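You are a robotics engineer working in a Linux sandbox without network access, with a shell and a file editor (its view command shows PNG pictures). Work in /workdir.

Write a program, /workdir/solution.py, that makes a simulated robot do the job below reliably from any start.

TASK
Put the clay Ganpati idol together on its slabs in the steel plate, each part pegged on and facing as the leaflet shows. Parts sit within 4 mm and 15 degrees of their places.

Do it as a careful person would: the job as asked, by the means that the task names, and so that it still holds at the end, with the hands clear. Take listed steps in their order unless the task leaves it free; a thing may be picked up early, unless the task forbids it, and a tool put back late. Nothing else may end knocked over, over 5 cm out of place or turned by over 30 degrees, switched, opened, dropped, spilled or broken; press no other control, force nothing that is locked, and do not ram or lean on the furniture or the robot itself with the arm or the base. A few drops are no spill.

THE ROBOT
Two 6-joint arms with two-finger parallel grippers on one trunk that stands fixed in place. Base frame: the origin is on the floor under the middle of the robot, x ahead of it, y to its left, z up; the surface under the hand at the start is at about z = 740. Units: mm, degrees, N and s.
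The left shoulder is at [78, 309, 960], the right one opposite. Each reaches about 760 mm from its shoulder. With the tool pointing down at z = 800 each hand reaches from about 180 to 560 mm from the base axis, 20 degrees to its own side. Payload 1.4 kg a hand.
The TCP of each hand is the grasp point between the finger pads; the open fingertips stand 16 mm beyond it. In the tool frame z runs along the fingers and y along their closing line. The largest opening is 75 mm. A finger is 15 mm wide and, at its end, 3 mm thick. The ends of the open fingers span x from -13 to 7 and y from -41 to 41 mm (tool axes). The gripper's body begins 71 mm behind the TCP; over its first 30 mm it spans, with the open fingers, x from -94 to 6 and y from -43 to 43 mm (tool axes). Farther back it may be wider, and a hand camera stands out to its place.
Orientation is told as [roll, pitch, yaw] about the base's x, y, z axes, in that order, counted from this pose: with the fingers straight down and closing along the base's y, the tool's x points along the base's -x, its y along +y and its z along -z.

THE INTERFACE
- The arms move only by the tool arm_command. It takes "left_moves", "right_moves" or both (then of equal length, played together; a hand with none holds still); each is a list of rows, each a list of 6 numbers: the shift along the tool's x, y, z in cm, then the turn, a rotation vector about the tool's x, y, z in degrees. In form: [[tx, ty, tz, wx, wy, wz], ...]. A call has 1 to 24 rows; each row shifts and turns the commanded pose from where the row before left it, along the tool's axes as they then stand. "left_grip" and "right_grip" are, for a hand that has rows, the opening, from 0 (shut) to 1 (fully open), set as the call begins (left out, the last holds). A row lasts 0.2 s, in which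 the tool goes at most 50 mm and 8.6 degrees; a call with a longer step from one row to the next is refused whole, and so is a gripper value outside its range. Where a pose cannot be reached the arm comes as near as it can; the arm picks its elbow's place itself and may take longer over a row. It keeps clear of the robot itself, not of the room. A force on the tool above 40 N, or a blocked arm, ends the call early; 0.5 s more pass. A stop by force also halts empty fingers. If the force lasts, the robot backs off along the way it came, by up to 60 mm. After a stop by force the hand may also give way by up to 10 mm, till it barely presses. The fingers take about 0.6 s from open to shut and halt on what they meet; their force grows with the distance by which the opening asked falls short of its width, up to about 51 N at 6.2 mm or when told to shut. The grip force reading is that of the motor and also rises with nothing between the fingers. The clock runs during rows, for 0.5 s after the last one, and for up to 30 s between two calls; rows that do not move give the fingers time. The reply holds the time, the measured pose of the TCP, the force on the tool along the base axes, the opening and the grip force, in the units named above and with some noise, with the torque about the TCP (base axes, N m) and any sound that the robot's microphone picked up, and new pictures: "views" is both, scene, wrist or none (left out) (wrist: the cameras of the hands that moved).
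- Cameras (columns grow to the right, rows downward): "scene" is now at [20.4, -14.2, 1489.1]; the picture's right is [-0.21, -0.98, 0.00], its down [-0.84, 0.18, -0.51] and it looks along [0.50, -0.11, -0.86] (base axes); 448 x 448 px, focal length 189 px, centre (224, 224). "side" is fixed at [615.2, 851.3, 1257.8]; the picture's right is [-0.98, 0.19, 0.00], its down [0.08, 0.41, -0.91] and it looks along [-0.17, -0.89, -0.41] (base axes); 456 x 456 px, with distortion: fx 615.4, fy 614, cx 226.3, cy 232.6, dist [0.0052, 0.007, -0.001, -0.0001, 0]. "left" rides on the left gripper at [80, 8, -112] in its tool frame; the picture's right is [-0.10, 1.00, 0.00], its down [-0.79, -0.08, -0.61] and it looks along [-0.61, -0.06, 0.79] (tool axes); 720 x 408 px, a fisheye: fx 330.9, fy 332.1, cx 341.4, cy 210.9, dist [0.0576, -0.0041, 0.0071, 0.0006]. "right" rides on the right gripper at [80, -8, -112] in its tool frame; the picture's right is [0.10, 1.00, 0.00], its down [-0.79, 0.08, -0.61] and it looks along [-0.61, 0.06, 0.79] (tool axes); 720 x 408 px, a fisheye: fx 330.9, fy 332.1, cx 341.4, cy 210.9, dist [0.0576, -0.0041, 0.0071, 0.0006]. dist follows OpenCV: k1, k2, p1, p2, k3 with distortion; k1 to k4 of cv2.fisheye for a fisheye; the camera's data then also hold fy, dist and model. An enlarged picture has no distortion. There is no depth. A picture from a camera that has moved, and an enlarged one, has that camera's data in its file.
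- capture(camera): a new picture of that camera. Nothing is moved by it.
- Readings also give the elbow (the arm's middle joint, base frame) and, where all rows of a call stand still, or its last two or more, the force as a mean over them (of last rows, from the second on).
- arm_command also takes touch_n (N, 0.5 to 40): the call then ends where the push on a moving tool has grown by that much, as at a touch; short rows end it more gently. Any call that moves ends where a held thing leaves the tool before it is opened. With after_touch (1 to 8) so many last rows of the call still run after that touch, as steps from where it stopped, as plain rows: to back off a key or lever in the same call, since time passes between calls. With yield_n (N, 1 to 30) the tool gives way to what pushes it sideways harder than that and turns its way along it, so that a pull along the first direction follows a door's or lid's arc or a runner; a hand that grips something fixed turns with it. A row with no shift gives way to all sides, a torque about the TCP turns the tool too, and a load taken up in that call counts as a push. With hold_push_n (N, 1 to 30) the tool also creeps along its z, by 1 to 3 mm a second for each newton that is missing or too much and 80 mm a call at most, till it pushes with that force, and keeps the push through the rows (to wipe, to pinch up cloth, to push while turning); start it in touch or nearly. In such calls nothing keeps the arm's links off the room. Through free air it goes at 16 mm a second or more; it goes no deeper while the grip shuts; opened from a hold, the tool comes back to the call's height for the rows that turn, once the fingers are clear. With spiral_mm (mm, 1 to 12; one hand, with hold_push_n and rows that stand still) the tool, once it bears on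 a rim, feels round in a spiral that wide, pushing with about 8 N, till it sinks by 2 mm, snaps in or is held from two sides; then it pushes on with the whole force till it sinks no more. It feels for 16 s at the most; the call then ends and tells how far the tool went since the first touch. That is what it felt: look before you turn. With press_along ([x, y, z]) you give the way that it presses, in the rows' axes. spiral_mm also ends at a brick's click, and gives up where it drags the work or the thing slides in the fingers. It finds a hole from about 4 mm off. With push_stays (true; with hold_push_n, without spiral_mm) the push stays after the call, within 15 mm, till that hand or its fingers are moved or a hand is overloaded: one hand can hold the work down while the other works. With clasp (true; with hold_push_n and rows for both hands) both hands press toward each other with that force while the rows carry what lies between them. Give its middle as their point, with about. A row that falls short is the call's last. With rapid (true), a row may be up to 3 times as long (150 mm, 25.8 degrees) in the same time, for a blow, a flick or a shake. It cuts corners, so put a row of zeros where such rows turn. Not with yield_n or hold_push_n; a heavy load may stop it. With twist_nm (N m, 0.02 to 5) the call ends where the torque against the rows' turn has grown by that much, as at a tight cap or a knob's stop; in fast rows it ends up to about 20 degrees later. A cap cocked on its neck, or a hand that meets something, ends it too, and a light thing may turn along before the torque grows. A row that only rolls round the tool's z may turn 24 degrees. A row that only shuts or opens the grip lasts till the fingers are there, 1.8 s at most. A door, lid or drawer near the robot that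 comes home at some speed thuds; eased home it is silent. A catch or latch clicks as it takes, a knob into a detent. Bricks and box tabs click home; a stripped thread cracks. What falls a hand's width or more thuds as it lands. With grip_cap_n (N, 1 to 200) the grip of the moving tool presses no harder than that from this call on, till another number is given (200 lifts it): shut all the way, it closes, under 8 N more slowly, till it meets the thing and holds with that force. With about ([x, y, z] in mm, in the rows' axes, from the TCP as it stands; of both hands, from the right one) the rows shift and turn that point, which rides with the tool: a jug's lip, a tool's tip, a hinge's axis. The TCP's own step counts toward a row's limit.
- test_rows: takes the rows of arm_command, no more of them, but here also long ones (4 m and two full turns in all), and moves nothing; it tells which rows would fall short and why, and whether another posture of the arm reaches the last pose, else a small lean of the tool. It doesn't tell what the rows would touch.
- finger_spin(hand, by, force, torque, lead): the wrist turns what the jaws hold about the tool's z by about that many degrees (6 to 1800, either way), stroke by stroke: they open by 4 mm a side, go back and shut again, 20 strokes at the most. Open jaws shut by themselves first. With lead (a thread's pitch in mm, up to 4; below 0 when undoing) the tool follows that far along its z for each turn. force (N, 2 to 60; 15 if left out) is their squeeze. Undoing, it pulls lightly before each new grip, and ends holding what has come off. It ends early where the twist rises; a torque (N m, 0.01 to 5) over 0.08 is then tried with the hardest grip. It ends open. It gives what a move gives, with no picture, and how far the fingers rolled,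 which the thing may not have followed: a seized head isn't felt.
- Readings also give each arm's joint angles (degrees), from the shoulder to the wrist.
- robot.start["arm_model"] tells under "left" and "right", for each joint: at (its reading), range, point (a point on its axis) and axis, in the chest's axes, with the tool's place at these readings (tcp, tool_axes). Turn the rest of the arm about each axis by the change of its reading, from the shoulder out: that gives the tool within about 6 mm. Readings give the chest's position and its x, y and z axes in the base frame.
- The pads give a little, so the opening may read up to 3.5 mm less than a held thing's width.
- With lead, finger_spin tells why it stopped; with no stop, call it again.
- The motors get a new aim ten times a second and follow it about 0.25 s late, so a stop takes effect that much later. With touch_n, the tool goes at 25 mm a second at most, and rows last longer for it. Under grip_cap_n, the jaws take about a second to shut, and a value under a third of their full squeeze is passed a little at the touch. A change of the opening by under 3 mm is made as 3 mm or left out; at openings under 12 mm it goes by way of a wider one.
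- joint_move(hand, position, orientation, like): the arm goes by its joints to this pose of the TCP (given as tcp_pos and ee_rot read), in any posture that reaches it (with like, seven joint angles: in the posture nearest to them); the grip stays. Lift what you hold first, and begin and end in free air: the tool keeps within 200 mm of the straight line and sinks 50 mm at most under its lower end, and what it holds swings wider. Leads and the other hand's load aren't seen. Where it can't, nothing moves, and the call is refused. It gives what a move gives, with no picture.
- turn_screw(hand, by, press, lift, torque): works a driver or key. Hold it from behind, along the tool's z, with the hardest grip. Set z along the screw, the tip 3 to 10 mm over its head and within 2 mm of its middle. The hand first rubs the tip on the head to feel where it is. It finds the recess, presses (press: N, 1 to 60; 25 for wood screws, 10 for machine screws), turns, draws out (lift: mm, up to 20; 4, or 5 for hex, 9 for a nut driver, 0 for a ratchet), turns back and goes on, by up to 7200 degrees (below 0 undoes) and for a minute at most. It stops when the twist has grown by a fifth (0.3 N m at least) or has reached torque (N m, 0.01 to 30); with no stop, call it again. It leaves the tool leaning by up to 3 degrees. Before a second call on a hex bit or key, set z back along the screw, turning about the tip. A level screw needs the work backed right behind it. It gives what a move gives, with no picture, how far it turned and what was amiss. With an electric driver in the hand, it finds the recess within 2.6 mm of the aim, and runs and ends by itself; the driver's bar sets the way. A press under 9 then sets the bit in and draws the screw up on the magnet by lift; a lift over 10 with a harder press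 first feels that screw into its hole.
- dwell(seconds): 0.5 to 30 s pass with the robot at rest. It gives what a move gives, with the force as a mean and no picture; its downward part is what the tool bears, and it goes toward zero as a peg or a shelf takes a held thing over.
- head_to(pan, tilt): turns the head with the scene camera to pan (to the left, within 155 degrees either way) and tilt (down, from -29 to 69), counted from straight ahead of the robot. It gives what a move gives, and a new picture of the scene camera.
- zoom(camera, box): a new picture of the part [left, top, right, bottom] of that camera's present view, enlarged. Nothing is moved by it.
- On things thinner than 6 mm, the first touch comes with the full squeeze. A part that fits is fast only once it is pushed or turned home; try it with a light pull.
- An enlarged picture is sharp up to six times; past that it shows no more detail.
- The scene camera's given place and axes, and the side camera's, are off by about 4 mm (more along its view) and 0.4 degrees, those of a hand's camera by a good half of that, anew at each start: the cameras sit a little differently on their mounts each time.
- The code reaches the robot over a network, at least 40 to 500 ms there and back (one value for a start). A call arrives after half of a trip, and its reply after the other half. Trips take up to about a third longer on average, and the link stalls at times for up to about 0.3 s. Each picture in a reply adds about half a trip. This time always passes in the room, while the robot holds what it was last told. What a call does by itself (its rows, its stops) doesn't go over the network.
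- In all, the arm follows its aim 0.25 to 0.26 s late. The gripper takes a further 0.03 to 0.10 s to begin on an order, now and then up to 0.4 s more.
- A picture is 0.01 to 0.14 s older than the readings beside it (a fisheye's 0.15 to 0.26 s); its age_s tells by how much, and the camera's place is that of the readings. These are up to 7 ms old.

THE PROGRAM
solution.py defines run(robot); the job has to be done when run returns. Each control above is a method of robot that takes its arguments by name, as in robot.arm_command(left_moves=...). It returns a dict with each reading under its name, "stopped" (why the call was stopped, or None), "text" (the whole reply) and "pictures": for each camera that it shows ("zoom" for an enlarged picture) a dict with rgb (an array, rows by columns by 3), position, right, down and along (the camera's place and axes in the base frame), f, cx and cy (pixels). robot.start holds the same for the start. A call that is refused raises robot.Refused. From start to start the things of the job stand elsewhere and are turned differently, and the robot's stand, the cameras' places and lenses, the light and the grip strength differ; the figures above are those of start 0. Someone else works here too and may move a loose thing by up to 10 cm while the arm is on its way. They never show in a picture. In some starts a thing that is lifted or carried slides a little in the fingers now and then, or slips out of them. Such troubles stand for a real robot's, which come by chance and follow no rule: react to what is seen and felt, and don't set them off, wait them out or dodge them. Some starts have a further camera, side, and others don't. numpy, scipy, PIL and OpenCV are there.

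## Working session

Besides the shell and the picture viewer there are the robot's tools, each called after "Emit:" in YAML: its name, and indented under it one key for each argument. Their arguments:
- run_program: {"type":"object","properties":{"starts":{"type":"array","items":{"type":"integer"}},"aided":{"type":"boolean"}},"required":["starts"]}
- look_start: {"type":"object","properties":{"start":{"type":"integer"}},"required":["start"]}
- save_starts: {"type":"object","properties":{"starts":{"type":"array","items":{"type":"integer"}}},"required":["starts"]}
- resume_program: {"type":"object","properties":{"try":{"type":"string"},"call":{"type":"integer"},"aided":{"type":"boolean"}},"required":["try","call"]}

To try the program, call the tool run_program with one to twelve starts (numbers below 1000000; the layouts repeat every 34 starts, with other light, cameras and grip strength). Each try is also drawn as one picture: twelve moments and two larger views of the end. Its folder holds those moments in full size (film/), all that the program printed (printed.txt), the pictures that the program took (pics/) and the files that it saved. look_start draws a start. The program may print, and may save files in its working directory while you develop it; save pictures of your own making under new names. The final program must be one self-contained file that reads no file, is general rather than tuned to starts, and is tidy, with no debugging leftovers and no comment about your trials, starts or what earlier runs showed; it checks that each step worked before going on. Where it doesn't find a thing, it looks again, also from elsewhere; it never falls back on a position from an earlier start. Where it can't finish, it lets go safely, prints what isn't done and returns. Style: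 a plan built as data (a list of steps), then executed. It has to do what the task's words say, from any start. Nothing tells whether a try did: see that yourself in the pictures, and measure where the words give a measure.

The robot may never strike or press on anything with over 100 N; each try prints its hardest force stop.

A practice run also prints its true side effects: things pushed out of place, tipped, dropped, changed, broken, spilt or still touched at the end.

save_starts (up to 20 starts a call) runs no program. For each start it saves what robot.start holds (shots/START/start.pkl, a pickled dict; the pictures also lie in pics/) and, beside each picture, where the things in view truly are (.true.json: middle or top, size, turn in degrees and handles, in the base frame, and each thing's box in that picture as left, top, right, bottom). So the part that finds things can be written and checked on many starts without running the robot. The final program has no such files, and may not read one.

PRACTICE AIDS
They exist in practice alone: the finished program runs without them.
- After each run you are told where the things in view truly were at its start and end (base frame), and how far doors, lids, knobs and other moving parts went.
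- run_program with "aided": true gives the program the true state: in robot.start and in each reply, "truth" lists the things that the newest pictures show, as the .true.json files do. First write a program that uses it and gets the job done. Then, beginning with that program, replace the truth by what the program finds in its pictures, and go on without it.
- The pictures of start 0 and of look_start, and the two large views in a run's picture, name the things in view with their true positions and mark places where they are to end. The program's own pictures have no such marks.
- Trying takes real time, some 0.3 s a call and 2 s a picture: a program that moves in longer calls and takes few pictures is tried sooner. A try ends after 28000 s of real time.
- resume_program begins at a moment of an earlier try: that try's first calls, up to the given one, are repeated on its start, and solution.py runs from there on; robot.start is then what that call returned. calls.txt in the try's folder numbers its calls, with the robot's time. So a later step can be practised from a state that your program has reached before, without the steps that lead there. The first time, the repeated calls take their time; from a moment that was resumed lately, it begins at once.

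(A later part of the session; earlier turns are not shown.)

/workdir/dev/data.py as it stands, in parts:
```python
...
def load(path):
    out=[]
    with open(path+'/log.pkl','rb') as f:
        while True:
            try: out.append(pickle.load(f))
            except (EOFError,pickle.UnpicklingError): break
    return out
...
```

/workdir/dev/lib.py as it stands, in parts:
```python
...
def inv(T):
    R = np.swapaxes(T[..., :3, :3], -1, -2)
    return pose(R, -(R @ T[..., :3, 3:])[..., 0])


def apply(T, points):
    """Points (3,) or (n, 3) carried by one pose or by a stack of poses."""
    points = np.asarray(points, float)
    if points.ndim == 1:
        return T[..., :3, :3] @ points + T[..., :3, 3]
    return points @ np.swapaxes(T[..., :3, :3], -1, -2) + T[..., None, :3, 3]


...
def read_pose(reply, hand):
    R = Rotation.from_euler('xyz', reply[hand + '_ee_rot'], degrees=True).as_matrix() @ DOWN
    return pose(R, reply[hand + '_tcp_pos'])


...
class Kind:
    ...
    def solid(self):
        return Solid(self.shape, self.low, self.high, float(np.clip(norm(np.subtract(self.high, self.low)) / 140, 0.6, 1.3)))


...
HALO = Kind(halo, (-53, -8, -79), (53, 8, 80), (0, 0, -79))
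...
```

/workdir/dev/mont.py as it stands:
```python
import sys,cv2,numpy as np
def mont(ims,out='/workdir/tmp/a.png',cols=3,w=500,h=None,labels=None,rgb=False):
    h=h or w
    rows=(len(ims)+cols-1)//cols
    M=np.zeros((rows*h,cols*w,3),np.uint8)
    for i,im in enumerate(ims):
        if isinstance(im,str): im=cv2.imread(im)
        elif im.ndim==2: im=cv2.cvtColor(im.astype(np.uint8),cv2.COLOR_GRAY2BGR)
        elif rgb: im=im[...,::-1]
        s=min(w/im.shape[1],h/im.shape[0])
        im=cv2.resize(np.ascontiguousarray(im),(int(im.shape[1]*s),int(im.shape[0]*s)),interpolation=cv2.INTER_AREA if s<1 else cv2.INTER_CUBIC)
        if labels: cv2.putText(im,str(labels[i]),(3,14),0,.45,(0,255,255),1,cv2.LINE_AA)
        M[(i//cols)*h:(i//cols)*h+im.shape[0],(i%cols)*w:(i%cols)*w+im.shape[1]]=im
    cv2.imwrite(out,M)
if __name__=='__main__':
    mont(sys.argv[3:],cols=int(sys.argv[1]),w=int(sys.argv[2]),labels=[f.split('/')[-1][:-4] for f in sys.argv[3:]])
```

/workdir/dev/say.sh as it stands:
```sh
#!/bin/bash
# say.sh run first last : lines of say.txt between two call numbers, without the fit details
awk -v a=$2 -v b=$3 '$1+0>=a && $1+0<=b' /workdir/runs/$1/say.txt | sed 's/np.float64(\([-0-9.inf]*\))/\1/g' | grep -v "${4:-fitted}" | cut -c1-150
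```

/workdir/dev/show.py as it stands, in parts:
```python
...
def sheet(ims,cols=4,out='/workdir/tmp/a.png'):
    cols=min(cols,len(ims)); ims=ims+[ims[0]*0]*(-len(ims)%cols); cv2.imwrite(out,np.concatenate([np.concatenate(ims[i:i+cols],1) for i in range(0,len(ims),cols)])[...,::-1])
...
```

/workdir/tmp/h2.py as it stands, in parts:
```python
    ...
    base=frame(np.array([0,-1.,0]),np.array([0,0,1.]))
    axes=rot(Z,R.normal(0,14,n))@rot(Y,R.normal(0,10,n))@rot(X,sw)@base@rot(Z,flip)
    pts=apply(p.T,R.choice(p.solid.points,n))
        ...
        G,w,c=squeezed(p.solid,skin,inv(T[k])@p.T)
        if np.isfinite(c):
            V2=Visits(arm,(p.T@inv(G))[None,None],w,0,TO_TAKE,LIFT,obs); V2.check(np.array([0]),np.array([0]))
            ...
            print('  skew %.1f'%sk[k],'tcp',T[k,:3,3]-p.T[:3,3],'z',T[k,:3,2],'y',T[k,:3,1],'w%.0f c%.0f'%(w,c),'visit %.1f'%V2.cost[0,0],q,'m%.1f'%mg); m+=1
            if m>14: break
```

```bash
cd /workdir && python dev/show.py 020_start49 c 1876 1935 | awk '{printf "%s %s %.1f %s %s %s %s | ", $1,$2,$3,$4,$5,$6,$7} END {print ""}'; python - <<'EOF'
import sys; sys.path.insert(0,'/workdir/dev')
from data import *
np.set_printoptions(precision=2,suppress=True,linewidth=200)
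L=load('/workdir/runs/020_start49')
for e in L:
    if 1885<=e['_n']<=1887: print({k:(v if k not in('shots','text') else '') for k,v in e.items() if k in('_n','_name','_args','args')}, list(e.keys())[:30])
EOF
cat dev/rec.py | head -60
```

```text
1876 13.5 1.7 0.0 [-0.7 -0.2 -0.3] | 1877 10.2 1.5 -0.2 [ 3. -2.9 | 1878 7.4 0.3 -0.1 [ 0.5 -0.3 | 1879 6.8 0.9 2.4 [-0.4 0.6 0.6] | 1880 5.2 1.4 3.7 [ 0.1 -0.2 | 1881 2.0 1.3 3.5 [-1. -0.8 -0.3] | 1882 -0.8 1.5 2.6 [-0.2 -0.3 -0.6] | 1885 21.3 3.2 0.0 [-0.1 -0.1 -0.5] | 1886 15.8 1.1 -3.3 [-0.9 -0.2 -0.5] | 1887 19.9 1.1 0.8 [ 0.6 -0.3 | 1888 15.7 1.4 -1.2 [ 0.1 -0.5 | 1889 16.4 0.2 -0.5 [ 0.3 0.3 | 1890 15.0 0.8 -0.4 [ 1.2 -1.2 | 1891 14.7 0.6 -0.7 [-0.7 -0.7 0.3] | 1892 13.9 0.6 0.7 [ 2. -1.2 | 1893 13.3 0.7 2.3 [ 1.2 -0.7 | 1894 12.8 0.9 4.0 [-0.2 -0.5 1.3] | 1898 6.8 2.9 0.0 [-0.3 -0.3 0. | 1899 3.6 0.9 -0.2 [-0.2 -0.6 1.1] | 1900 1.2 1.8 0.4 [-2.9 0.6 -1.4] | 1901 0.9 2.8 1.4 [-2.3 1.4 -1.1] | 1902 -0.1 1.4 0.3 [ 0.9 -0.8 | 1905 20.2 4.1 0.0 [ 1. -0.8 | 1906 17.9 1.4 -0.1 [-1.6 1.2 0. | 1907 15.6 1.3 -0.2 [ 0.4 -0.6 | 1908 13.6 1.4 -2.2 [ 0.7 -0.8 | 1909 12.9 2.0 -0.7 [ 0.4 -0.2 | 1910 12.6 1.3 1.2 [-0.3 -0.1 0.5] | 1911 12.4 1.5 3.2 [0.7 0.4 1.8] | 1912 11.9 1.9 4.9 [ 0.4 -0.1 | 1916 7.6 2.5 0.0 [-0.1 -0.2 0.1] | 1917 6.8 1.4 2.2 [ 0.4 -0.4 | 1918 0.6 1.4 -0.9 [-0.2 -0.1 -0.2] | 1921 19.9 3.9 0.0 [-0.2 -0. -0.1] | 1922 18.1 2.4 0.3 [-0.7 0.1 0.6] | 1923 15.9 0.9 0.3 [-0.6 -0.3 0.1] | 1924 15.0 2.0 -0.5 [-2.3 1.4 0. | 1925 16.3 1.2 0.7 [ 0.2 0.2 | 1926 15.2 0.9 1.0 [-1. 0. -0.5] | 1927 14.7 1.0 0.5 [ 0.1 -0.5 | 1928 13.4 0.2 -0.7 [ 1. -0.3 | 1929 12.8 0.9 0.8 [ 0.2 -0.1 | 1930 12.3 1.9 2.5 [-0.4 -0.8 2. | 1931 12.4 1.6 4.8 [ 0.8 -0.6 | 1935 7.0 2.5 0.0 [-0.1 -0.2 0.1] | 
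{'_name': 'zoom', '_args': {'camera': 'right', 'box': [211, 14, 435, 238]}, '_n': 1885} ['stopped', '2.79 times; it has an f, cx and cy of its own', '_name', '_args', '_n', 'pictures']
{'_name': 'observe', '_n': 1885} ['_name', '_n', 't', 'shots']
{'_name': 'creep', '_n': 1885} ['_name', '_n', 't', 'v']
{'_name': 'arm_command', '_args': {'left_moves': [[0.04, -0.0, 0.01, 0.03, -0.01, -0.02], [0.08, -0.01, 0.03, 0.06, -0.02, -0.04], [0.1, -0.0, 0.03, 0.07, -0.02, -0.05], [0.1, -0.01, 0.04, 0.08, -0.02, -0.05], [0.1, -0.01, 0.03, 0.07, -0.02, -0.05], [0.1, -0.0, 0.04, 0.08, -0.02, -0.05], [0.1, -0.01, 0.03, 0.07, -0.02, -0.05], [0.1, -0.0, 0.03, 0.08, -0.02, -0.05], [0.11, -0.01, 0.04, 0.07, -0.03, -0.05], [0.1, -0.0, 0.03, 0.07, -0.02, -0.05], [0.1, -0.01, 0.03, 0.08, -0.02, -0.05], [0.1, -0.0, 0.04, 0.07, -0.02, -0.05], [0.1, -0.01, 0.03, 0.08, -0.02, -0.05], [0.1, -0.0, 0.03, 0.07, -0.02, -0.05], [0.08, -0.01, 0.03, 0.06, -0.02, -0.04], [0.04, 0.0, 0.01, 0.03, -0.01, -0.02]]}, '_n': 1886} ['stopped', 't', 'left_tcp_pos', 'left_ee_rot', 'left_ft_force', 'left_torque', 'left_finger_gap', 'left_finger_force', 'left_joint angles', 'left_elbow', 'right_tcp_pos', 'right_ee_rot', 'right_ft_force', 'right_torque', 'right_finger_gap', 'right_finger_force', 'right_joint angles', 'right_elbow', "left joints allow a turn about the tool's z of", 'chest position', 'chest axes', 'head pan, tilt', '_name', '_args', '_n', 'pictures']
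{'_name': 'creep', '_n': 1886} ['_name', '_n', 't', 'v']
{'_name': 'arm_command', '_args': {'left_moves': [[-0.04, 0.0, -0.01, -0.01, -0.03, 0.04], [-0.08, 0.01, -0.02, -0.03, -0.06, 0.08], [-0.1, 0.01, -0.03, -0.04, -0.08, 0.1], [-0.11, 0.01, -0.03, -0.04, -0.07, 0.1], [-0.1, 0.01, -0.03, -0.04, -0.08, 0.1], [-0.1, 0.01, -0.02, -0.03, -0.07, 0.1], [-0.1, 0.01, -0.03, -0.04, -0.08, 0.1], [-0.11, 0.01, -0.03, -0.04, -0.07, 0.1], [-0.1, 0.01, -0.02, -0.04, -0.08, 0.1], [-0.1, 0.02, -0.03, -0.03, -0.07, 0.1], [-0.08, 0.0, -0.02, -0.03, -0.06, 0.08], [-0.04, 0.01, -0.01, -0.02, -0.03, 0.04]]}, '_n': 1887} ['stopped', 't', 'left_tcp_pos', 'left_ee_rot', 'left_ft_force', 'left_torque', 'left_finger_gap', 'left_finger_force', 'left_joint angles', 'left_elbow', 'right_tcp_pos', 'right_ee_rot', 'right_ft_force', 'right_torque', 'right_finger_gap', 'right_finger_force', 'right_joint angles', 'right_elbow', "left joints allow a turn about the tool's z of", 'chest position', 'chest axes', 'head pan, tilt', '_name', '_args', '_n', 'pictures']
{'_name': 'creep', '_n': 1887} ['_name', '_n', 't', 'v']
import pickle,cv2,numpy as np
class Rec:
    """Wraps the robot and logs every call."""
    def __init__(s,robot):
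        s.r=robot; s.start=robot.start; s.Refused=robot.Refused; s.n=0; s.tag=None; s.last=robot.start; s.keep('start',{},robot.start)
    def keep(s,name,args,r):
        e={k:v for k,v in r.items() if k!='pictures'}
        e['pictures']={k:{**p,'rgb':cv2.imencode('.png',p['rgb'])[1]} for k,p in r.get('pictures',{}).items()}
        e.update(_name=name,_args=args,_tag=s.tag,_n=s.n); s.put(e)
    def put(s,e):
        with open('log.pkl','ab') as f: pickle.dump(e,f)
    def mark(s,**k): s.put(dict(_name='mark',_tag=s.tag,_n=s.n,pictures={},**k))
    def say(s,*a):
        with open('say.txt','a') as f: print(s.n,'t%.0f'%s.last.get('t',0),*a,file=f)
    def __getattr__(s,name):
        def f(**a):
            r=getattr(s.r,name)(**a); s.n+=1
            if 't' in r and 'left_tcp_pos' in r: s.last=r
            s.keep(name,a,r); return r
        return f
```

```bash
cd /workdir && n=$(grep -m1 "STATE blessing" runs/020_start48/say.txt | cut -d' ' -f1); dev/say.sh 020_start48 $n $((n+140)) "fitted\|detours" | cut -c1-110 | head -40; echo ...; grep -B7 -A6 "TROUBLE trunk" runs/020_start48/say.txt | grep -v fitted | cut -c1-110; grep -B4 "TROUBLE left ear\|TROUBLE halo" runs/020_start48/say.txt | cut -c1-110;  tail -12 runs/020_start48/say.txt | cut -c1-110
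```

```text
827 t1159 shares 0.91 0.83 [0.7 0.3]
827 t1159 STATE blessing arm cpu 139
840 t1174 seen blessing_arm False 0.95 [-3.4  0.9 -3.9]
840 t1174 direct [(9.1, 'left')]
840 t1174 PICK blessing_arm left 20 14
847 t1195 sighted 0.98 [ 0.4 -1.5 -0.3] [ 0.   0.1 -0.2]
852 t1201 sighted 0.97 [-0.   0.4 -0.3] [-0.1 -0.1  0.2]
860 t1214 gripped 20.2 18.9 15.9 [0.4 1.2 0.5]
867 t1222 load 1 0.97 [0.7 0.4 0.4] [0.2 0.  0.5] 18.9
867 t1222 STATE blessing arm cpu 156
867 t1222 onward [(34.4, 'rest'), (9.6, 'rest'), (6.8, 'rest')]
873 t1230 load 1 0.98 [-0.1 -0.4 -0.3] [ 0.1 -0.   0.2] 18.9
885 t1249 put down -1.59
891 t1259 STATE blessing arm cpu 157
900 t1268 seen blessing_arm True 0.93 [ 0.8  0.6 -1.4]
900 t1268 direct [(17.0, 'left'), (4.4, 'right')]
900 t1268 PICK blessing_arm right 20 14
912 t1296 sighted 0.99 [2.4 0.9 2.6] [ 0.6 -0.3  0.1]
919 t1308 sighted 0.93 [ 0.4 -0.2 -0.2] [-0.1  0.2  0.1]
926 t1316 sighted 0.91 [-1.2  0.6 -0.2] [ 0.  -0.1  0.1]
932 t1326 gripped 20.0 18.9 16.1 [-0.8  2.9  0.7]
939 t1336 load 1 0.9 [ 1.4  0.7 -0.4] [ 5.2 -9.7 -2.5] 18.9
939 t1336 STATE blessing arm cpu 169
939 t1336 onward [(2.2, 'seat')]
946 t1346 load 1 0.82 [1.3 0.2 2. ] [ 2.  -3.  -2.2] 18.6
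946 t1346 TROUBLE blessing arm the left camera cannot get there
948 t1348 STATE blessing arm cpu 169
948 t1348 onward [(36.8, 'rest'), (13.3, 'rest'), (9.0, 'rest')]
956 t1361 load 1 0.96 [-0.7  0.2 -0. ] [ 0.1 -0.4  0.1] 18.6
967 t1380 put down 0.46
...
1647 t2393 sighted 0.93 [-2.1  0.3  0.7] [ 0.1 -0.5 -0. ]
1653 t2400 sighted 0.95 [-0.2 -0.  -0. ] [ 0.1 -0.1 -0. ]
1659 t2410 gripped 8.7 8.6 31.8 [ 0.1  0.3 -1.1]
1665 t2418 load 1 0.91 [-3.3  7.3  1.4] [9.5 4.3 7.1] 8.6
1665 t2418 STATE trunk cpu 321
1665 t2418 onward [(np.float64(0.8), 'seat')]
1667 t2421 STOPPED stopped in row 6 (right hand): the held thing left the tool; the commanded pose is now the 
1668 t2423 TROUBLE trunk the right arm stopped in row 6 (right hand): the held thing left the tool; the comman
1672 t2426 STATE trunk cpu 321
1704 t2473 AUDIT right bolster 0.84 [0.3 0.4]; left bolster 0.96 [0.4 1. ]; belly 0.83 [0.5 0.1]; right leg 0.
1704 t2473 STATE trunk cpu 325
1714 t2490 seen blessing_arm True 0.96 [-1.8 -1.2 -0.3]
1714 t2490 seen trunk False 0.33 [ 30.8 -41.6  11.2]
1995 t2913 load 1 0.99 [ 0.7 -1.3  0.5] [ 0.8 -0.4  0.3] 42.1
2004 t2925 sighted 0.99 [3.4 2.9 3.7] [ 0.3 -0.4  0.8]
2009 t2934 sighted 0.88 [-0.2 -0.4  0.4] [ 0.1  0.  -0.1]
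2014 t2940 sighted 0.4 [-0.2  0.1  0.4] [-0.2 -0.5  0. ]
2019 t2949 TROUBLE left ear it is not where it was seen
--
2405 t3511 load 1 0.84 [ 0.2  0.  -0.1] [-0.4 -0.8  0.6] 8.9
2405 t3511 STATE halo cpu 439
2405 t3511 onward [(np.float64(0.7), 'seat')]
2414 t3527 load 14 0.75 [-2.3  0.5 -0.1] [-0.2 -4.3  0.6] 8.9
2414 t3527 TROUBLE halo it has slid in the fingers
2489 t3629 fitted idol [-0.2  0.  -0.1 -3.7 -1.4 -1.1] cam [-2.  -1.5 -2.9] [-2.1 -2.4 -0.5] [-1.8 -2.5 -0.5] 
2489 t3629 AUDIT right bolster 0.89 [0.3 0.6]; left bolster 0.95 [0.4 0.7]; belly 0.73 [0.5 1. ]; right leg 0.
2489 t3629 STATE blessing arm cpu 457
2499 t3649 seen blessing_arm True 0.94 [-1.4  0.  -1.8]
2499 t3649 direct [(np.float64(16.8), 'left')]
2499 t3649 PICK blessing_arm left 5 24
2509 t3676 sighted 0.99 [1.  0.1 1.4] [ 0.1  0.4 -0.1]
2517 t3686 sighted 0.99 [-0.4 -0.2 -0.5] [0.1 0.1 0. ]
2526 t3700 gripped 5.0 1.4 22.9 [ 1.2 -0.8  1.3]
2532 t3709 TROUBLE blessing arm the fingers did not close on it as they should
2534 t3711 STATE blessing arm cpu 470
2534 t3711 END cpu 470
```

```bash
cd /workdir && n=$(grep -m1 "STATE head" runs/020_start36/say.txt | cut -d' ' -f1); dev/say.sh 020_start36 $n $((n+260)) "fitted\|STATE\|left 0\|right 0" | cut -c1-110 | head -50; grep -B4 "TROUBLE halo" runs/020_start36/say.txt | cut -c1-110; grep -B3 "TROUBLE" runs/020_start51/say.txt | cut -c1-110;  grep -B2 "TROUBLE trunk" runs/020_start44/say.txt | cut -c1-110
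```

```text
1055 t1437 shares 0.9 0.78 [1.5 0.5]
1093 t1482 seen crown False 0.81 [-2.1  1.9 -0.5]
1102 t1493 seen ear True 0.96 [ 1.  -1.2 -1.5]
1102 t1493 seen halo False 0.85 [ 0.1  0.2 -0.6]
1111 t1509 seen trunk False 0.96 [ 1.3  1.1 -3.5]
1140 t1541 seen crown True 0.85 [ 0.  -1.   0.2]
1148 t1552 seen crown True 0.86 [-0.1  1.2  0.3]
1157 t1563 seen halo True 0.73 [-0.4 -0.1  0. ]
1166 t1575 seen modak True 0.99 [-0.7 -0.3 -0.3]
1183 t1593 seen halo True 0.73 [ 0.6  1.2 -0.5]
1191 t1603 seen ear True 0.91 [-0.5  2.2  0.5]
1200 t1614 seen modak True 1.0 [ 0.2  0.1 -0.7]
1210 t1629 seen head False 0.92 [ 1.8 -3.5 -4.8]
1222 t1644 seen head True 0.92 [ 1.4  1.4 -0.3]
1222 t1644 direct []
1222 t1644 detours left 2 [(44.9, 'rest'), (16.2, 'rest'), (15.3, 'rest'), (21.0, 'pass')]
1222 t1644 PICK head left 46 36
1229 t1660 sighted 0.5 [-2.5 -0.9 -0.9] [ 0.4 -0.3  0.1]
1235 t1667 sighted 0.44 [ 0.5  0.7 -0.1] [ 0.1 -0.1  0.1]
1241 t1677 TROUBLE head it is not where it was seen
1257 t1694 seen head True 0.83 [1.2 1.3 0.8]
1257 t1694 direct []
1257 t1694 detours left 4 [(47.1, 'rest'), (18.4, 'rest'), (17.5, 'rest'), (22.4, 'pass')]
1257 t1694 PICK head left 49 40
1264 t1710 sighted 0.44 [-0.5 -1.3 -0.6] [-0.  -0.4  0.3]
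1264 t1710 TROUBLE head it is not where it was seen
1278 t1728 seen head True 0.89 [-0.3 -1.2 -0.4]
1278 t1728 direct []
1278 t1728 TROUBLE head there is no way to take it
1291 t1748 seen head True 0.85 [ 0.3  0.5 -0.1]
1291 t1748 direct []
1291 t1748 TROUBLE head there is no way to take it
1301 t1767 seen head True 0.79 [ 0.4  0.4 -0.2]
1301 t1767 direct []
1301 t1767 TROUBLE head there is no way to take it
1315 t1788 seen head True 0.9 [0.3 0.2 1.1]
1315 t1788 direct []
1315 t1788 detours left 5 [(49.6, 'rest'), (20.9, 'rest'), (20.2, 'rest'), (26.0, 'pass')]
1315 t1788 PICK head left 45 39
1830 t2529 STATE halo cpu 367
1830 t2529 onward [(np.float64(42.4), 'rest'), (np.float64(11.6), 'pass')]
1838 t2540 load 14 0.6 [13.9  2.9 14.5] [-3.  30.  -2.4] 47.9
1844 t2547 sighted 0.06 [-2.5  0.3 -1. ] [-0.1  0.3  0.1]
1844 t2547 TROUBLE halo it is not where it was seen
1846 t2549 STATE halo cpu 369
1846 t2549 onward [(np.float64(11.6), 'pass')]
1854 t2560 load 14 0.79 [95.7 -1.9  2.1] [ 2.1 83.  -3.2] 47.9
1860 t2568 sighted 0.83 [-0.7 -1.   0.2] [-1.   0.6  0.6]
1861 t2572 TROUBLE halo the left arm finds no way
1182 t1968 onward [(np.float64(36.4), 'rest'), (np.float64(8.7), 'pass')]
1192 t1984 load 14 0.65 [-2.4 -0.2  1.5] [-5.1 -7.5 -5.7] 4.2
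1201 t2000 sighted 0.23 [ 9.1 -2.8 -7. ] [2.3 0.4 1.8]
1201 t2000 TROUBLE trunk it is not where it was seen
--
1784 t2990 sighted 0.84 [ 1.4  1.6 -0.5] [-0.  -0.2  0.1]
1793 t3004 sighted 0.73 [-0.6 -0.7 -0.7] [ 0.1 -0.2 -0.1]
1799 t3017 gripped 20.6 9.1 22.6 [-2.4 -2.1 -3.2]
1805 t3028 TROUBLE halo the fingers did not close on it as they should
1154 t1769 load 14 0.66 [ 0.5 -0.2  1.8] [-4.4 -5.  -7.3] 4.4
1163 t1782 sighted 0.3 [4.9 0.8 3.8] [ 0.3  3.3 -2. ]
1163 t1782 TROUBLE trunk it is not where it was seen
```

```bash
cd /workdir && sed -n '1,/^def main/p' dev/devrun.py | cut -c1-260; cat dev/off.py
```

```text
"""Development wrapper: logs calls, keeps pictures of the fits, saves and restores the job's state."""
import sys,os,pickle,time,traceback; sys.path.insert(0,'/workdir/dev')
import numpy as np, cv2
np.set_printoptions(precision=1,suppress=True,linewidth=220)
def kname(L,solid):
    for n in 'SLABS BOLSTER BELLY RIGHT_LEG LEFT_LEG CHEST BLESSING_ARM OPEN_ARM HEAD TRUNK EAR CROWN MOUSE MODAK HALO FINGER WRIST'.split():
        if getattr(L,n).__dict__.get('solid') is solid: return n
def pv(L,v): return dict(jpg=cv2.imencode('.jpg',v.rgb,[cv2.IMWRITE_JPEG_QUALITY,96,cv2.IMWRITE_JPEG_SAMPLING_FACTOR,cv2.IMWRITE_JPEG_SAMPLING_FACTOR_444])[1],T=v.T,f=v.f,c=v.c,hand=v.hand,hidden=[(kname(L,b.solid),b.T) for b in v.hidden_by])
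def pp(L,p): return p and (kname(L,p.solid),p.T,p.share,p.sure)
def up(L,t):
    if t is None: return None
    p=L.Piece(getattr(L,t[0]),t[1],t[2]); p.sure=t[3]; return p
def dump(L,job):
    r=job.room
    return dict(boards=[(b.T,b.half) for b in r.boards],furniture=[(b.T,b.half) for b in r.furniture],loose=[pp(L,p) for p in r.loose],seated={n:pp(L,p) for n,p in r.seated.items()},
        planner=job.planner and (job.planner.step.name,job.planner.lying,[]),arms=[dict(errors=a.model.errors,mount=a.model.nominal_mount,lens=(a.lens.f,a.lens.c,a.lens.fisheye),aim=a.aim,known=a.aim_known,load=pp(L,a.load),barred=a.barred,motors=a.motors,gap=
        scene_error=job.scout.scene_error,inspected=list(job.scout.inspected))
def restore(L,job,d):
    r=L.Room(np.eye(4),[L.Box(*b) for b in d['boards']],[L.Box(*b) for b in d['furniture']]); r.loose=[up(L,t) for t in d['loose']]; r.seated={n:up(L,t) for n,t in d['seated'].items()}; job.rig.room=r
    for a,s in zip(job.rig.arms,d['arms']):
        a.model.nominal_mount=s['mount']; a.model.set(s['errors']); a.lens=L.View(np.zeros((408,720,3),np.uint8),np.eye(4),*s['lens']); a.aim,a.aim_known,a.load,a.barred,a.motors,a.gap=s['aim'],s['known'],up(L,s['load']),s['barred'],s['motors'],s['gap']
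    if job.holder: job.holder.load.sure=True
    if job.holder and d.get('planner'): n,T,c=d['planner']; job.planner=L.Planner(job.rig.arms,r,L.STEPS[n],L.Piece(job.holder.load.kind,T),[])
    if any(b.half[0]==13 for b in r.furniture) or not any(b.half[0]==11 for b in r.furniture): r.furniture=[L.post_on(b) for b in r.boards if b.centre[1]>r.base[1,3]]+[b for b in r.furniture if b.half[0]!=13]
    r.furniture=[L.Box(L.shifted(b.T,-23*L.Z),b.half-[8,8,0]) if abs(b.T[2,3]-695)<6 else b for b in r.furniture]
    job.scout.scene_error,job.scout.inspected=d['scene_error'],d['inspected']
class Rec:
    def __init__(s,robot,L):
        s.r=robot; s.L=L; s.start=robot.start; s.Refused=robot.Refused; s.n=0; s.troubles=0; s.cap=1e9; s.last=robot.start; s.f=open('log.pkl','ab'); s.rec('start',{},robot.start); L.DEV.say=s.say; L.DEV.keep=s.keep
    def put(s,e): pickle.dump(e,s.f); s.f.flush()
    def rec(s,name,args,r):
        e={k:v for k,v in r.items() if k!='pictures' and (k!='text' or r.get('stopped') or name=='test_rows' or 'sound' in v or 'reach' in v)}; e.update(_name=name,_args=args,_n=s.n,pictures={k:{**p,'rgb':None} for k,p in r.get('pictures',{}).items()}); s.put(
    def say(s,*a):
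        s.troubles+=a[0]=='TROUBLE'
        with open('say.txt','a') as f: print(s.n,'t%.0f'%s.last.get('t',0),*(round(float(x),2) if isinstance(x,float) else x for x in a),file=f)
    def keep(s,what,*a):
        L=s.L; e=dict(_name=what,_n=s.n,t=s.last.get('t'))
        if what=='creep': e.update(v=a)
        elif what=='state': e.update(state=dump(L,a[0]),step=a[1].name); s.say('STATE',a[1].name,'cpu %.0f'%time.process_time())
        elif what=='plan': e.update(view=pv(L,a[0]),loose=[pp(L,p) for p in a[1].loose])
        elif what=='confirm': e.update(shots=[dict(view=pv(L,v),things={'p':pp(L,a[0])[:2]},blockers=[(kname(L,b.solid),b.T) for b in a[2]],matches={}) for v in L.close_ups(a[0],a[1])],share=a[0].share)
        else: e.update(shots=[dict(view=pv(L,sh.view),T0=sh.picture.T,things={(n if isinstance(n,str) else 'p'):(kname(L,so),L.end_of(ch)) for n,(so,ch) in sh.things.items()},
             blockers=[(kname(L,b.solid),b.T) for b in sh.blockers if b not in sh.picture.hidden_by],matches={(n if isinstance(n,str) else 'p'):m for n,m in sh.matches.items()}) for sh in a[0]])
        s.put(e)
    def __getattr__(s,name):
        def f(**a):
            if s.last.get('t',0)>s.cap or os.path.exists('/workdir/KILL'): s.say('CAP'); raise SystemExit
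            try: r=getattr(s.r,name)(**a)
            except s.Refused as e: s.say('REFUSED',name,str(e)[:200]); raise
            s.n+=1
            if 't' in r and 'left_tcp_pos' in r: s.last=r
            if r.get('stopped'): s.say('STOPPED',r['stopped'][:160])
            s.rec(name,a,r); return r
        return f
def main(robot,L,steps=99,state=None,cap=4300,troubles=9):
"""Offline: job_at(run, call) restores the job as it stood at the last STATE before a call."""
import sys; sys.path.insert(0,'/workdir/dev')
from data import *
import lib, devrun
class Fake:
    Refused=RuntimeError
    def __init__(s): s.start=pickle.load(open('/workdir/shots/0/start.pkl','rb'))
def job_at(run,n):
    last=None
    with open('/workdir/runs/%s/log.pkl'%run,'rb') as f:
        while True:
            try: e=pickle.load(f)
            except Exception: break
            if e['_n']>n: break
            if e['_name']=='state': last=e
    job=Job(Fake()); devrun.restore(lib,job,last['state']); return job,STEPS[last['step']]
lib.DEV.say=lambda *a:print(*a); lib.DEV.keep=lambda *a:None
```

```bash
cd /workdir && cat > dev/picks.py <<'EOF'
"""picks.py runprefix... : one line for each pick with what followed"""
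import sys,glob,re,collections
for run in sorted(sum((glob.glob('/workdir/runs/%s_start*'%p) for p in sys.argv[1:]),[])):
    L=[l.replace('np.float64','') for l in open(run+'/say.txt') if 'fitted' not in l]
    for i,l in enumerate(L):
        if ' PICK ' in l:
            w=l.split(); o=[]
            for m in L[i+1:]:
                if ' PICK ' in m: break
                a=m.split(None,3)
                if len(a)<4: continue
                v=[float(x) for x in re.findall(r'-?\d+\.?\d*',a[3])]
                if a[2]=='gripped': o.append('g%+.1f/%.0f'%(v[1]-v[0],sum(x*x for x in v[3:6])**.5))
                if a[2]=='load': o.append('L%.0f/%.0f'%(sum(x*x for x in v[2:5])**.5,sum(x*x for x in v[5:8])**.5)+('?' if v[1]<.6 else ''))
                if a[2]=='lowered': o.append('v%.0f'%v[0])
                if a[2]=='put': o.append('put')
                if a[2]=='TROUBLE': o.append('!'+a[3][-22:-1].replace(' ','_'))
            print(w[3],run[-11:].replace('start',''),w[0],w[4][0],'w'+w[5],'t'+w[6],*o)
EOF
python dev/picks.py 018 020 > tmp/picks.txt; wc -l tmp/picks.txt; grep "^halo\|^trunk" tmp/picks.txt | sort -s -k1,1 | cut -c1-150; echo; for k in bolster belly right_leg left_leg mouse chest blessing_arm open_arm head ear crown modak; do echo "$k: $(grep "^$k " tmp/picks.txt | wc -l) picks; multi: $(grep "^$k " tmp/picks.txt | grep -o ' v[-0-9]*\( v[-0-9]*\)\+' | tr '\n' ';')"; done
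```

```text
261 tmp/picks.txt
halo /018_2 1603 r w10 t45 g-0.1/2 L13/14 L4/4 put
halo /018_2 1659 r w10 t24 g-1.5/0 L2/0 L4/3 !s_slid_in_the_fingers L1/3 put
halo /018_2 1727 r w10 t36 g-1.5/1 L4/1 L2/2 v12 v13 v12 v12 v-0 !_is_no_way_to_take_it
halo /018_7 1940 r w11 t44 g+2.1/2 L16/13 L6/5? put
halo /018_7 1997 r w10 t12 g-1.5/3 L2/0 L1/1 v12 v15 v-0
halo 020_35 1730 r w14 t50 g-1.8/4 L5/14 !_now_the_measured_one
halo 020_35 2525 r w10 t60 g-1.4/1 L0/1 L1/1 put
halo 020_35 2597 r w10 t24 g-1.4/1 L1/0 L6/2 !s_slid_in_the_fingers L4/3 !s_slid_in_the_fingers L2/2 v-2
halo 020_36 1705 r w18 t51 g-3.9/7 L1/10 L1/1 put
halo 020_36 1801 r w48 t1 g-0.1/1 L21/18 L20/30 !not_where_it_was_seen L96/83 !left_arm_finds_no_way L0/1 g-1.6/1 L4/7 L2/0 g-1.6/2 L1/2 L4/7 v-1
halo 020_37 1932 r w43 t57 g+0.3/3 !_now_the_measured_one
halo 020_37 1993 r w12 t79 g-1.3/3 L7/8 L4/6? put !_where_it_was_to_rest
halo 020_42 1918 r w47 t55 g-0.3/3 !_now_the_measured_one
halo 020_42 1990 r w16 t62 g+3.3/12 L22/15 L3/1? g-1.3/1 L5/10 L1/3 v12 v11 v11 v10 v11 v11 !s_not_go_onto_its_peg !olster_unseated_False L1/5 put !_i
halo 020_48 2306 r w17 t14 g-8.1/8 L7/7 L4/1 put
halo 020_48 2374 r w10 t12 g-1.3/1 L0/1 L2/4 !s_slid_in_the_fingers L1/1? v-0
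halo 020_51 1775 r w21 t76 g-11.5/5 !_on_it_as_they_should
halo 020_51 1822 r w10 t84 g-1.5/2 L6/7 L2/3 put
halo 020_51 1896 l w10 t84 g-1.5/1 L2/3 L3/3 v-1
trunk 018_10 1274 l w5 t25 g-1.2/2 L1/1 L2/1 g+0.0/0 L1/2 L0/0 v-1
trunk /018_7 1271 l w9 t35 g-0.8/2 L5/9 L1/1 put
trunk /018_7 1349 r w12 t49 g-0.1/1 L1/3 L1/1 v-1
trunk 020_35 1363 l w13 t50 g+0.2/2 L4/5 L2/1 g-1.4/1 L1/3 L1/1 v-1
trunk 020_36 2125 l w19 t13 g+4.4/1 L2/9 L2/1 g-0.3/2 L1/3 L1/0 v-1
trunk 020_37 1359 l w32 t36 g-6.2/3 L4/17? L3/3 put
trunk 020_37 1427 r w9 t55 g+1.7/1 L1/4 L1/1 v-1
trunk 020_42 1187 l w7 t56 g-0.9/1 L0/2 L1/4 g+0.0/1 L1/3 L1/1 v4 v-2 !trunk_unseated_False
trunk 020_44 1118 l w7 t35 g-2.5/1 L6/23? L2/10 !not_where_it_was_seen L2/11 g+0.2/0 L1/1 L1/0 v-1
trunk 020_48 1562 l w19 t51 g-1.3/2 L1/1 L1/1 put
trunk 020_48 1628 r w9 t50 g-0.1/1 L8/13 !_now_the_measured_one
trunk 020_48 1724 l w19 t24 g-0.2/1 L1/1 L1/1 g-0.2/1 L1/2 L1/1 v-1
trunk 020_49 1220 l w9 t41 g-0.4/1 L1/3 L1/1 put
trunk 020_49 1288 l w9 t64 g-0.2/2 L2/6? L2/1 v-1
trunk 020_51 1155 l w7 t48 g-2.7/3 L5/17 L3/11 !not_where_it_was_seen L5/23 g-0.2/1 L0/4 L1/0 v-2

bolster: 33 picks; multi: 
belly: 14 picks; multi: 
right_leg: 16 picks; multi:  v12 v-1;
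left_leg: 14 picks; multi: 
mouse: 17 picks; multi: 
chest: 14 picks; multi:  v13 v13 v-0; v12 v-0; v12 v-1; v13 v-1;
blessing_arm: 34 picks; multi: 
open_arm: 18 picks; multi:  v11 v10 v-1 v-1 v12 v4;
head: 20 picks; multi: 
ear: 31 picks; multi:  v9 v-0; v7 v12 v11 v11 v12 v7; v11 v9 v11 v11 v11 v-1;
crown: 7 picks; multi:  v13 v0;
modak: 9 picks; multi:  v4 v7 v3 v6 v6 v0;
```

```bash
cd /workdir && cat > tmp/hg.py <<'EOF'
import sys,glob,re; sys.path.insert(0,'/workdir/dev')
from data import *
np.set_printoptions(precision=1,suppress=True,linewidth=200)
for run in sorted(glob.glob('/workdir/runs/0[12][80]_start*')):
    if '010' in run: continue
    S=[l for l in open(run+'/say.txt')]
    ns=[int(l.split()[0]) for l in S if 'PICK halo' in l]
    if not ns: continue
    L=[e for e in load(run) if e['_n']>=ns[0]]
    for n in ns:
        g=[l for l in S if int(l.split()[0])>n and ' gripped ' in l][0]; m=int(g.split()[0])
        sg=[e for e in L if e['_name']=='sight' and e['_n']<m][-1]; T=sg['shots'][-1]['things']['p'][1]
        st=[e for e in L if e['_name']=='state' and e['_n']<=n]
        c=[e for e in L if e['_name']=='arm_command' and e['_n']==m][0]; hand=sg['shots'][-1]['view']['hand']
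        tool=read_pose(c,hand); W=[t for k,t in sg['shots'][-1]['view']['hidden'] if k=='FINGER'][0]
        R=W[:3,:3]; tcp=W[:3,3]+18*R[:,2]; G=inv(T); p=apply(G,tcp+6*R[:,2]); cen=apply(T,HALO.solid.centroid)
        lev=np.cross(cen-(tcp+6*R[:,2]),-Z)
        ld=[l for l in S if int(l.split()[0])>m and (' load ' in l or 'STOPPED' in l)][0]
        print(run[-11:],n,'pad x %.0f z %.0f'%(p[0],p[2]),'r %.0f'%np.hypot(p[0],p[2]-27.6),'y',G[:3,:3]@R[:,1],'z',G[:3,:3]@R[:,2],'lever y %.0f'%(lev@R[:,1]),'|',' '.join(g.split()[3:6]),'|',' '.join(ld.split()[3:])[:60])
print(HALO.solid.volume*1.8e-6,HALO.solid.centroid)
EOF
python tmp/hg.py
```

```text
/018_start2 1603 pad x -28 z 70 r 50 y [ 0.2 -1.  -0.2] z [ 0.6  0.3 -0.7] lever y -30 | 10.5 10.4 22.8 | 9 0.66 [ -5.4 -11.7 0.4] [11.7 -5.9 -3.6] 8.7
/018_start2 1659 pad x 0 z 23 r 5 y [ 0.  1. -0.] z [-0.4  0.  -0.9] lever y 0 | 10.2 8.7 38.3 | 1 0.87 [-0.1 0.1 1.9] [0.1 0. 0.3] 8.7
/018_start2 1727 pad x -1 z 26 r 2 y [ 0.  1. -0.] z [-0.6  0.  -0.8] lever y 1 | 10.2 8.7 38.7 | 1 0.95 [ 0. -0.7 4.1] [0.3 0.9 0.7] 8.7
/018_start7 1940 pad x 6 z 83 r 55 y [-0.1  1.   0.3] z [ 0.6  0.3 -0.7] lever y -6 | 10.5 12.6 19.4 | 1 0.9 [ 1.4 15.3 2.9] [-11.5 0.7 5.9] 9.6
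/018_start7 1997 pad x 2 z 25 r 3 y [ 0.  1. -0.] z [-0.2  0.  -1. ] lever y -2 | 10.2 8.7 41.1 | 1 0.84 [-0.1 0.3 1.8] [ 0.2 -0.1 0.4] 8.7
020_start35 1730 pad x -38 z -4 r 49 y [ 0.2 -1.  -0.1] z [ 0.7  0.2 -0.7] lever y -39 | 13.8 12.0 17.0 | 14 0.86 [-3. -1.7 3.1] [11.7 -1.8 7.1] 9.4
020_start35 2525 pad x -3 z 4 r 24 y [-0. -1.  0.] z [ 0.9 -0.  -0.5] lever y -3 | 10.2 8.8 20.7 | 1 0.97 [-0.1 -0.2 0.2] [ 0.2 -1. -0. ] 8.8
020_start35 2597 pad x -1 z 25 r 3 y [0. 1. 0.] z [-0.4  0.  -0.9] lever y 1 | 10.2 8.8 21.0 | 1 0.79 [-0.6 0.8 1. ] [-0.2 0. -0.1] 8.8
020_start36 1705 pad x 1 z 50 r 22 y [ 0.1 -1.  -0.1] z [ 0.7  0.2 -0.6] lever y -1 | 17.9 14.0 16.5 | 14 0.72 [ 0.3 0.6 -1.1] [ 6.1 -3.8 -6.8] 8.6
020_start36 1801 pad x -30 z -58 r 91 y [-1.  0.  0.] z [0. 1. 0.] lever y 61 | 48.0 47.9 17.0 | 1 0.78 [ 6.1 -3.2 19.4] [ 1.4 18. 2.3] 47.9
020_start37 1932 pad x -25 z -42 r 74 y [-1.  0. -0.] z [ 0.   0.8 -0.5] lever y 13 | 43.1 43.4 16.4 | stopped in row 4 (right hand): the held thing left the tool;
020_start37 1993 pad x -50 z 18 r 51 y [-0.2  1.   0.1] z [ 1.   0.2 -0.2] lever y 47 | 12.2 10.9 19.7 | 14 0.66 [ 3.1 6.3 -0.4] [-5.1 4.4 3.3] 9.8
020_start42 1918 pad x -28 z -49 r 81 y [-1. -0. -0.] z [-0.   0.8 -0.6] lever y 11 | 46.5 46.2 19.4 | stopped in row 4 (right hand): the held thing left the tool;
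020_start42 1990 pad x -12 z -66 r 94 y [0.  1.  0.3] z [-0.4 -0.3  0.9] lever y -4 | 15.8 19.1 17.0 | 14 0.73 [ -4.1 -21. 5.6] [14.2 -1.7 -4.7] 15.8
020_start48 2306 pad x -21 z 22 r 22 y [-0.1 -1.  -0.1] z [ 0.2  0.1 -1. ] lever y -20 | 17.3 9.2 30.1 | 14 0.83 [-0.3 -4.7 4.7] [ 5.9 -1.2 2.6] 8.9
020_start48 2374 pad x 3 z 31 r 5 y [0. 1. 0.] z [-0.2  0.  -1. ] lever y -4 | 10.2 8.9 22.9 | 1 0.84 [ 0.2 0. -0.1] [-0.4 -0.8 0.6] 8.9
020_start51 1775 pad x -4 z 15 r 14 y [-0.2  1.   0. ] z [ 1.   0.2 -0.2] lever y -1 | 20.6 9.1 22.6 | 14 0.62 [0.9 0.8 5.4] [ 1. -6.7 1.5] 8.7
020_start51 1822 pad x 4 z 29 r 4 y [0. 1. 0.] z [ 1.  -0.  -0.1] lever y -4 | 10.2 8.7 20.4 | 14 0.62 [0.9 0.8 5.4] [ 1. -6.7 1.5] 8.7
020_start51 1896 pad x 4 z 54 r 27 y [ 0.  1. -0.] z [ 1.  -0.  -0.1] lever y -3 | 10.2 8.7 20.3 | 1 0.78 [-0.3 -0.8 1.8] [-0.2 -3.1 -0.3] 8.7
0.2280776004 [-0.   0.2  3.2]
```

```bash
cd /workdir && cat > tmp/hs.py <<'EOF'
import sys,glob,re; sys.path.insert(0,'/workdir/dev')
from data import *
np.set_printoptions(precision=2,suppress=True,linewidth=200)
run,a,b=sys.argv[1:4]
for e in load('/workdir/runs/'+run):
    if e['_name']=='state' and int(a)<=e['_n']<=int(b):
        for k,T,sh,sure in e['state']['loose']:
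            if k==sys.argv[4]: print(e['_n'],e['step'],T[:3,3].round(0),'y',T[:3,1],'z',T[:3,2],round(sh,2),sure)
EOF
python tmp/hs.py 020_start51 1700 1900 HALO; python tmp/hs.py 020_start35 1700 2600 HALO; python tmp/hs.py 020_start37 1900 2600 HALO; python tmp/hs.py 020_start42 1900 2000 HALO; python tmp/hs.py 020_start35 1700 1900 MODAK; ls runs/020_start35/pics | awk -F_ '$1>=1755 && $1<=1770'; python dev/show.py 020_start51 1784 1822
```

```text
1721 modak [ 631. -495.  834.] y [ 1.  0. -0.] z [ 0. -0.  1.] 0.92 False
1763 halo [ 631. -495.  834.] y [ 1.  0. -0.] z [ 0. -0.  1.] 0.92 False
1807 halo [ 636. -497.  829.] y [ 1. -0. -0.] z [ 0. -0.  1.] 0.9 True
1882 halo [581.  99. 831.] y [-0.    1.    0.01] z [-0.01 -0.01  1.  ] 0.9 True
1710 crown [ 636. -499.  828.] y [ 1.   -0.01 -0.01] z [0.01 0.01 1.  ] 0.81 True
1766 crown [ 556. -485.  812.] y [ 0.53 -0.69  0.49] z [-0.81 -0.25  0.53] 0.0 False
1790 crown [ 556. -485.  812.] y [ 0.53 -0.69  0.49] z [-0.81 -0.25  0.53] 0.0 False
1832 crown [ 556. -485.  812.] y [ 0.53 -0.69  0.49] z [-0.81 -0.25  0.53] 0.0 False
1882 modak [ 556. -485.  812.] y [ 0.53 -0.69  0.49] z [-0.81 -0.25  0.53] 0.0 False
2513 halo [ 586. -499.  829.] y [1.   0.06 0.  ] z [-0.    0.01  1.  ] 0.7 True
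2513 halo [ 510. -618.  813.] y [ 0.05 -0.9  -0.42] z [ 0.4   0.41 -0.82] 0.54 False
2563 halo [ 510. -618.  813.] y [ 0.05 -0.9  -0.42] z [ 0.4   0.41 -0.82] 0.54 False
2586 halo [ 510. -618.  813.] y [ 0.05 -0.9  -0.42] z [ 0.4   0.41 -0.82] 0.54 False
2586 halo [ 306. -288.  819.] y [-0.86  0.51  0.01] z [ 0.   -0.02  1.  ] 0.9 True
1921 halo [ 640. -597.  830.] y [ 1.   -0.   -0.02] z [0.02 0.01 1.  ] 0.75 True
1959 halo [ 641. -600.  832.] y [1.   0.01 0.02] z [-0.02  0.02  1.  ] 0.0 False
1985 halo [ 641. -600.  832.] y [1.   0.01 0.02] z [-0.02  0.02  1.  ] 0.0 False
1907 halo [ 638. -447.  831.] y [ 1.    0.02 -0.  ] z [ 0. -0.  1.] 0.92 False
1957 halo [ 642. -449.  831.] y [1.   0.01 0.03] z [-0.03  0.02  1.  ] 0.0 False
1982 halo [ 642. -449.  831.] y [1.   0.01 0.03] z [-0.03  0.02  1.  ] 0.0 False
1710 crown [ 332. -572.  760.] y [-0.83 -0.56  0.  ] z [ 0. -0.  1.] 0.99 False
1759 crown [ 332. -572.  760.] y [-0.83 -0.56  0.  ] z [ 0. -0.  1.] 0.99 False
1766 crown [ 332. -572.  760.] y [-0.83 -0.56  0.  ] z [ 0. -0.  1.] 0.99 False
1790 crown [ 332. -572.  760.] y [-0.83 -0.56  0.  ] z [ 0. -0.  1.] 0.99 False
1832 crown [ 332. -572.  760.] y [-0.83 -0.56  0.  ] z [ 0. -0.  1.] 0.99 False
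1882 modak [ 332. -572.  760.] y [-0.83 -0.56  0.  ] z [ 0. -0.  1.] 0.99 False
1766_zoom.json
1766_zoom.png
1767_zoom.json
1767_zoom.png
```

```bash
cd /workdir && sed -i 's/if m>14: break/if m>5: break/; s/        if np.isfinite(c):/        if np.isfinite(c) and np.hypot(*(inv(G)[[0,2],3]-[0,27.6]))<42:/; s/\[:400\]/[:3000]/; s/R.normal(0,14,n)/R.normal(0,18,n)/' tmp/h2.py && python tmp/h2.py 3 15 2>&1 | cut -c1-220
```

```text
3 halo [ 635.  -593.8  831. ] 4607
  skew 0.4 tcp [ 5.5 24.1 29.5] z [-0. -1. -0.] y [ 1. -0.  0.] w10 c9 visit 7.2 [-10.2  79.3  43.3 -19.  -79.7  13.7] m8.3
  skew 0.4 tcp [ 5.5 25.4 43.6] z [ 0. -1. -0.] y [ 1.  0. -0.] w10 c9 visit 6.0 [-10.   77.9  45.9 -27.5 -79.7   6. ] m8.3
  skew 0.6 tcp [-4.8 14.9 59.6] z [ 0.  -1.  -0.1] y [1. 0. 0.] w10 c9 visit 4.9 [-11.4  71.2  51.  -15.5 -77.6  16.9] m10.4
  skew 1.0 tcp [-4.9 28.  38.5] z [ 0. -1. -0.] y [1. 0. 0.] w11 c8 visit 5.7 [-10.   74.   54.6 -30.6 -79.1   8.3] m8.9
  skew 1.3 tcp [ 5.3 34.7 43. ] z [ 0. -1.  0.] y [1. 0. 0.] w11 c9 visit 6.7 [ -8.9  81.9  46.  -50.4 -79.9 -11.6] m8.1
  skew 1.5 tcp [ 5.2 24.2 55.1] z [ 0. -1.  0.] y [1. 0. 0.] w11 c9 visit 5.1 [-10.1  76.5  49.2 -36.4 -78.5   0. ] m9.5
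15 halo [ 624.  -450.1  831.3] 8874
  skew 7.3 tcp [-6.5 -6.6 56.4] z [ 0.1 -1.  -0.1] y [ 1.   0.1 -0. ] w20 c13 visit inf [  0.4  60.7  63.3  11.1 -80.6  43.3] m7.4
  skew 7.4 tcp [ -7.2 -18.1  61.2] z [ 0.1 -0.9 -0.3] y [1.  0.1 0. ] w20 c12 visit inf [ -2.8  62.6  47.5  43.  -68.1  61.8] m19.9
  skew 7.5 tcp [-5.3 20.2 10.2] z [ 0.1 -0.9 -0.5] y [1.  0.1 0.1] w20 c8 visit inf [ -0.9  68.2  41.4  54.7 -58.7  77.9] m15.4
  skew 7.6 tcp [ -7.2 -12.5  48.8] z [ 0.1 -0.9 -0.4] y [-1.  -0.1 -0. ] w23 c9 visit inf [   0.6   71.3   46.9   46.3  -63.4 -105.2] m12.8
  skew 7.8 tcp [ -7.1 -12.   60.7] z [ 0.1 -1.  -0.2] y [1.  0.1 0. ] w20 c11 visit 3.9 [ -0.5  58.6  64.8  13.  -78.   47.9] m10.0
  skew 7.9 tcp [-6.6 -2.4 64.8] z [ 0.1 -0.8 -0.6] y [-1.  -0.1 -0.1] w20 c10 visit inf [   0.8   69.6   39.5   58.8  -53.2 -100.3] m13.5
```

```bash
cd /workdir && cat > dev/spot.py <<'EOF'
"""spot.py run x y z [radius] [first last]: crops of all pictures that show a point"""
import sys,glob,json; sys.path.insert(0,'/workdir/dev')
from show import *
run=sys.argv[1]; P=np.array(sys.argv[2:5],float); R=float(sys.argv[5]) if len(sys.argv)>5 else 40; a,b=map(int,sys.argv[6:8]) if len(sys.argv)>7 else (0,1e9); ims=[]
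for f in sorted(glob.glob(f'/workdir/runs/{run}/pics/*.json'),key=lambda f:int(f.split('/')[-1].split('_')[0])):
    n=int(f.split('/')[-1].split('_')[0])
    if not a<=n<=b or 'true' in f: continue
    d=json.load(open(f)); 
    if d.get('model'): continue
    q=np.array([d['right'],d['down'],d['along']])@(P-d['position'])
    if q[2]<50: continue
    u,v=d['f']*q[:2]/q[2]+[d['cx'],d['cy']]; r=R*d['f']/q[2]
    if min(u,v)<r/3 or u>2*d['cx']*9: continue
    im=cv2.imread(f[:-4]+'png')
    if u>im.shape[1]-r/3 or v>im.shape[0]-r/3 or r<12: continue
    c=cv2.warpAffine(im,np.array([[80/r,0,80-80*u/r],[0,80/r,80-80*v/r]]),(160,160))[...,::-1].copy(); cv2.putText(c,str(n),(3,12),0,.45,(255,255,0)); ims.append(c)
print(len(ims)); ims=[ims[int(k)] for k in np.linspace(0,len(ims)-1,min(len(ims),24))]; sheet(ims,8)
EOF
python dev/spot.py 020_start35 341 -579 751 50 0 2000
```

```text
55
```

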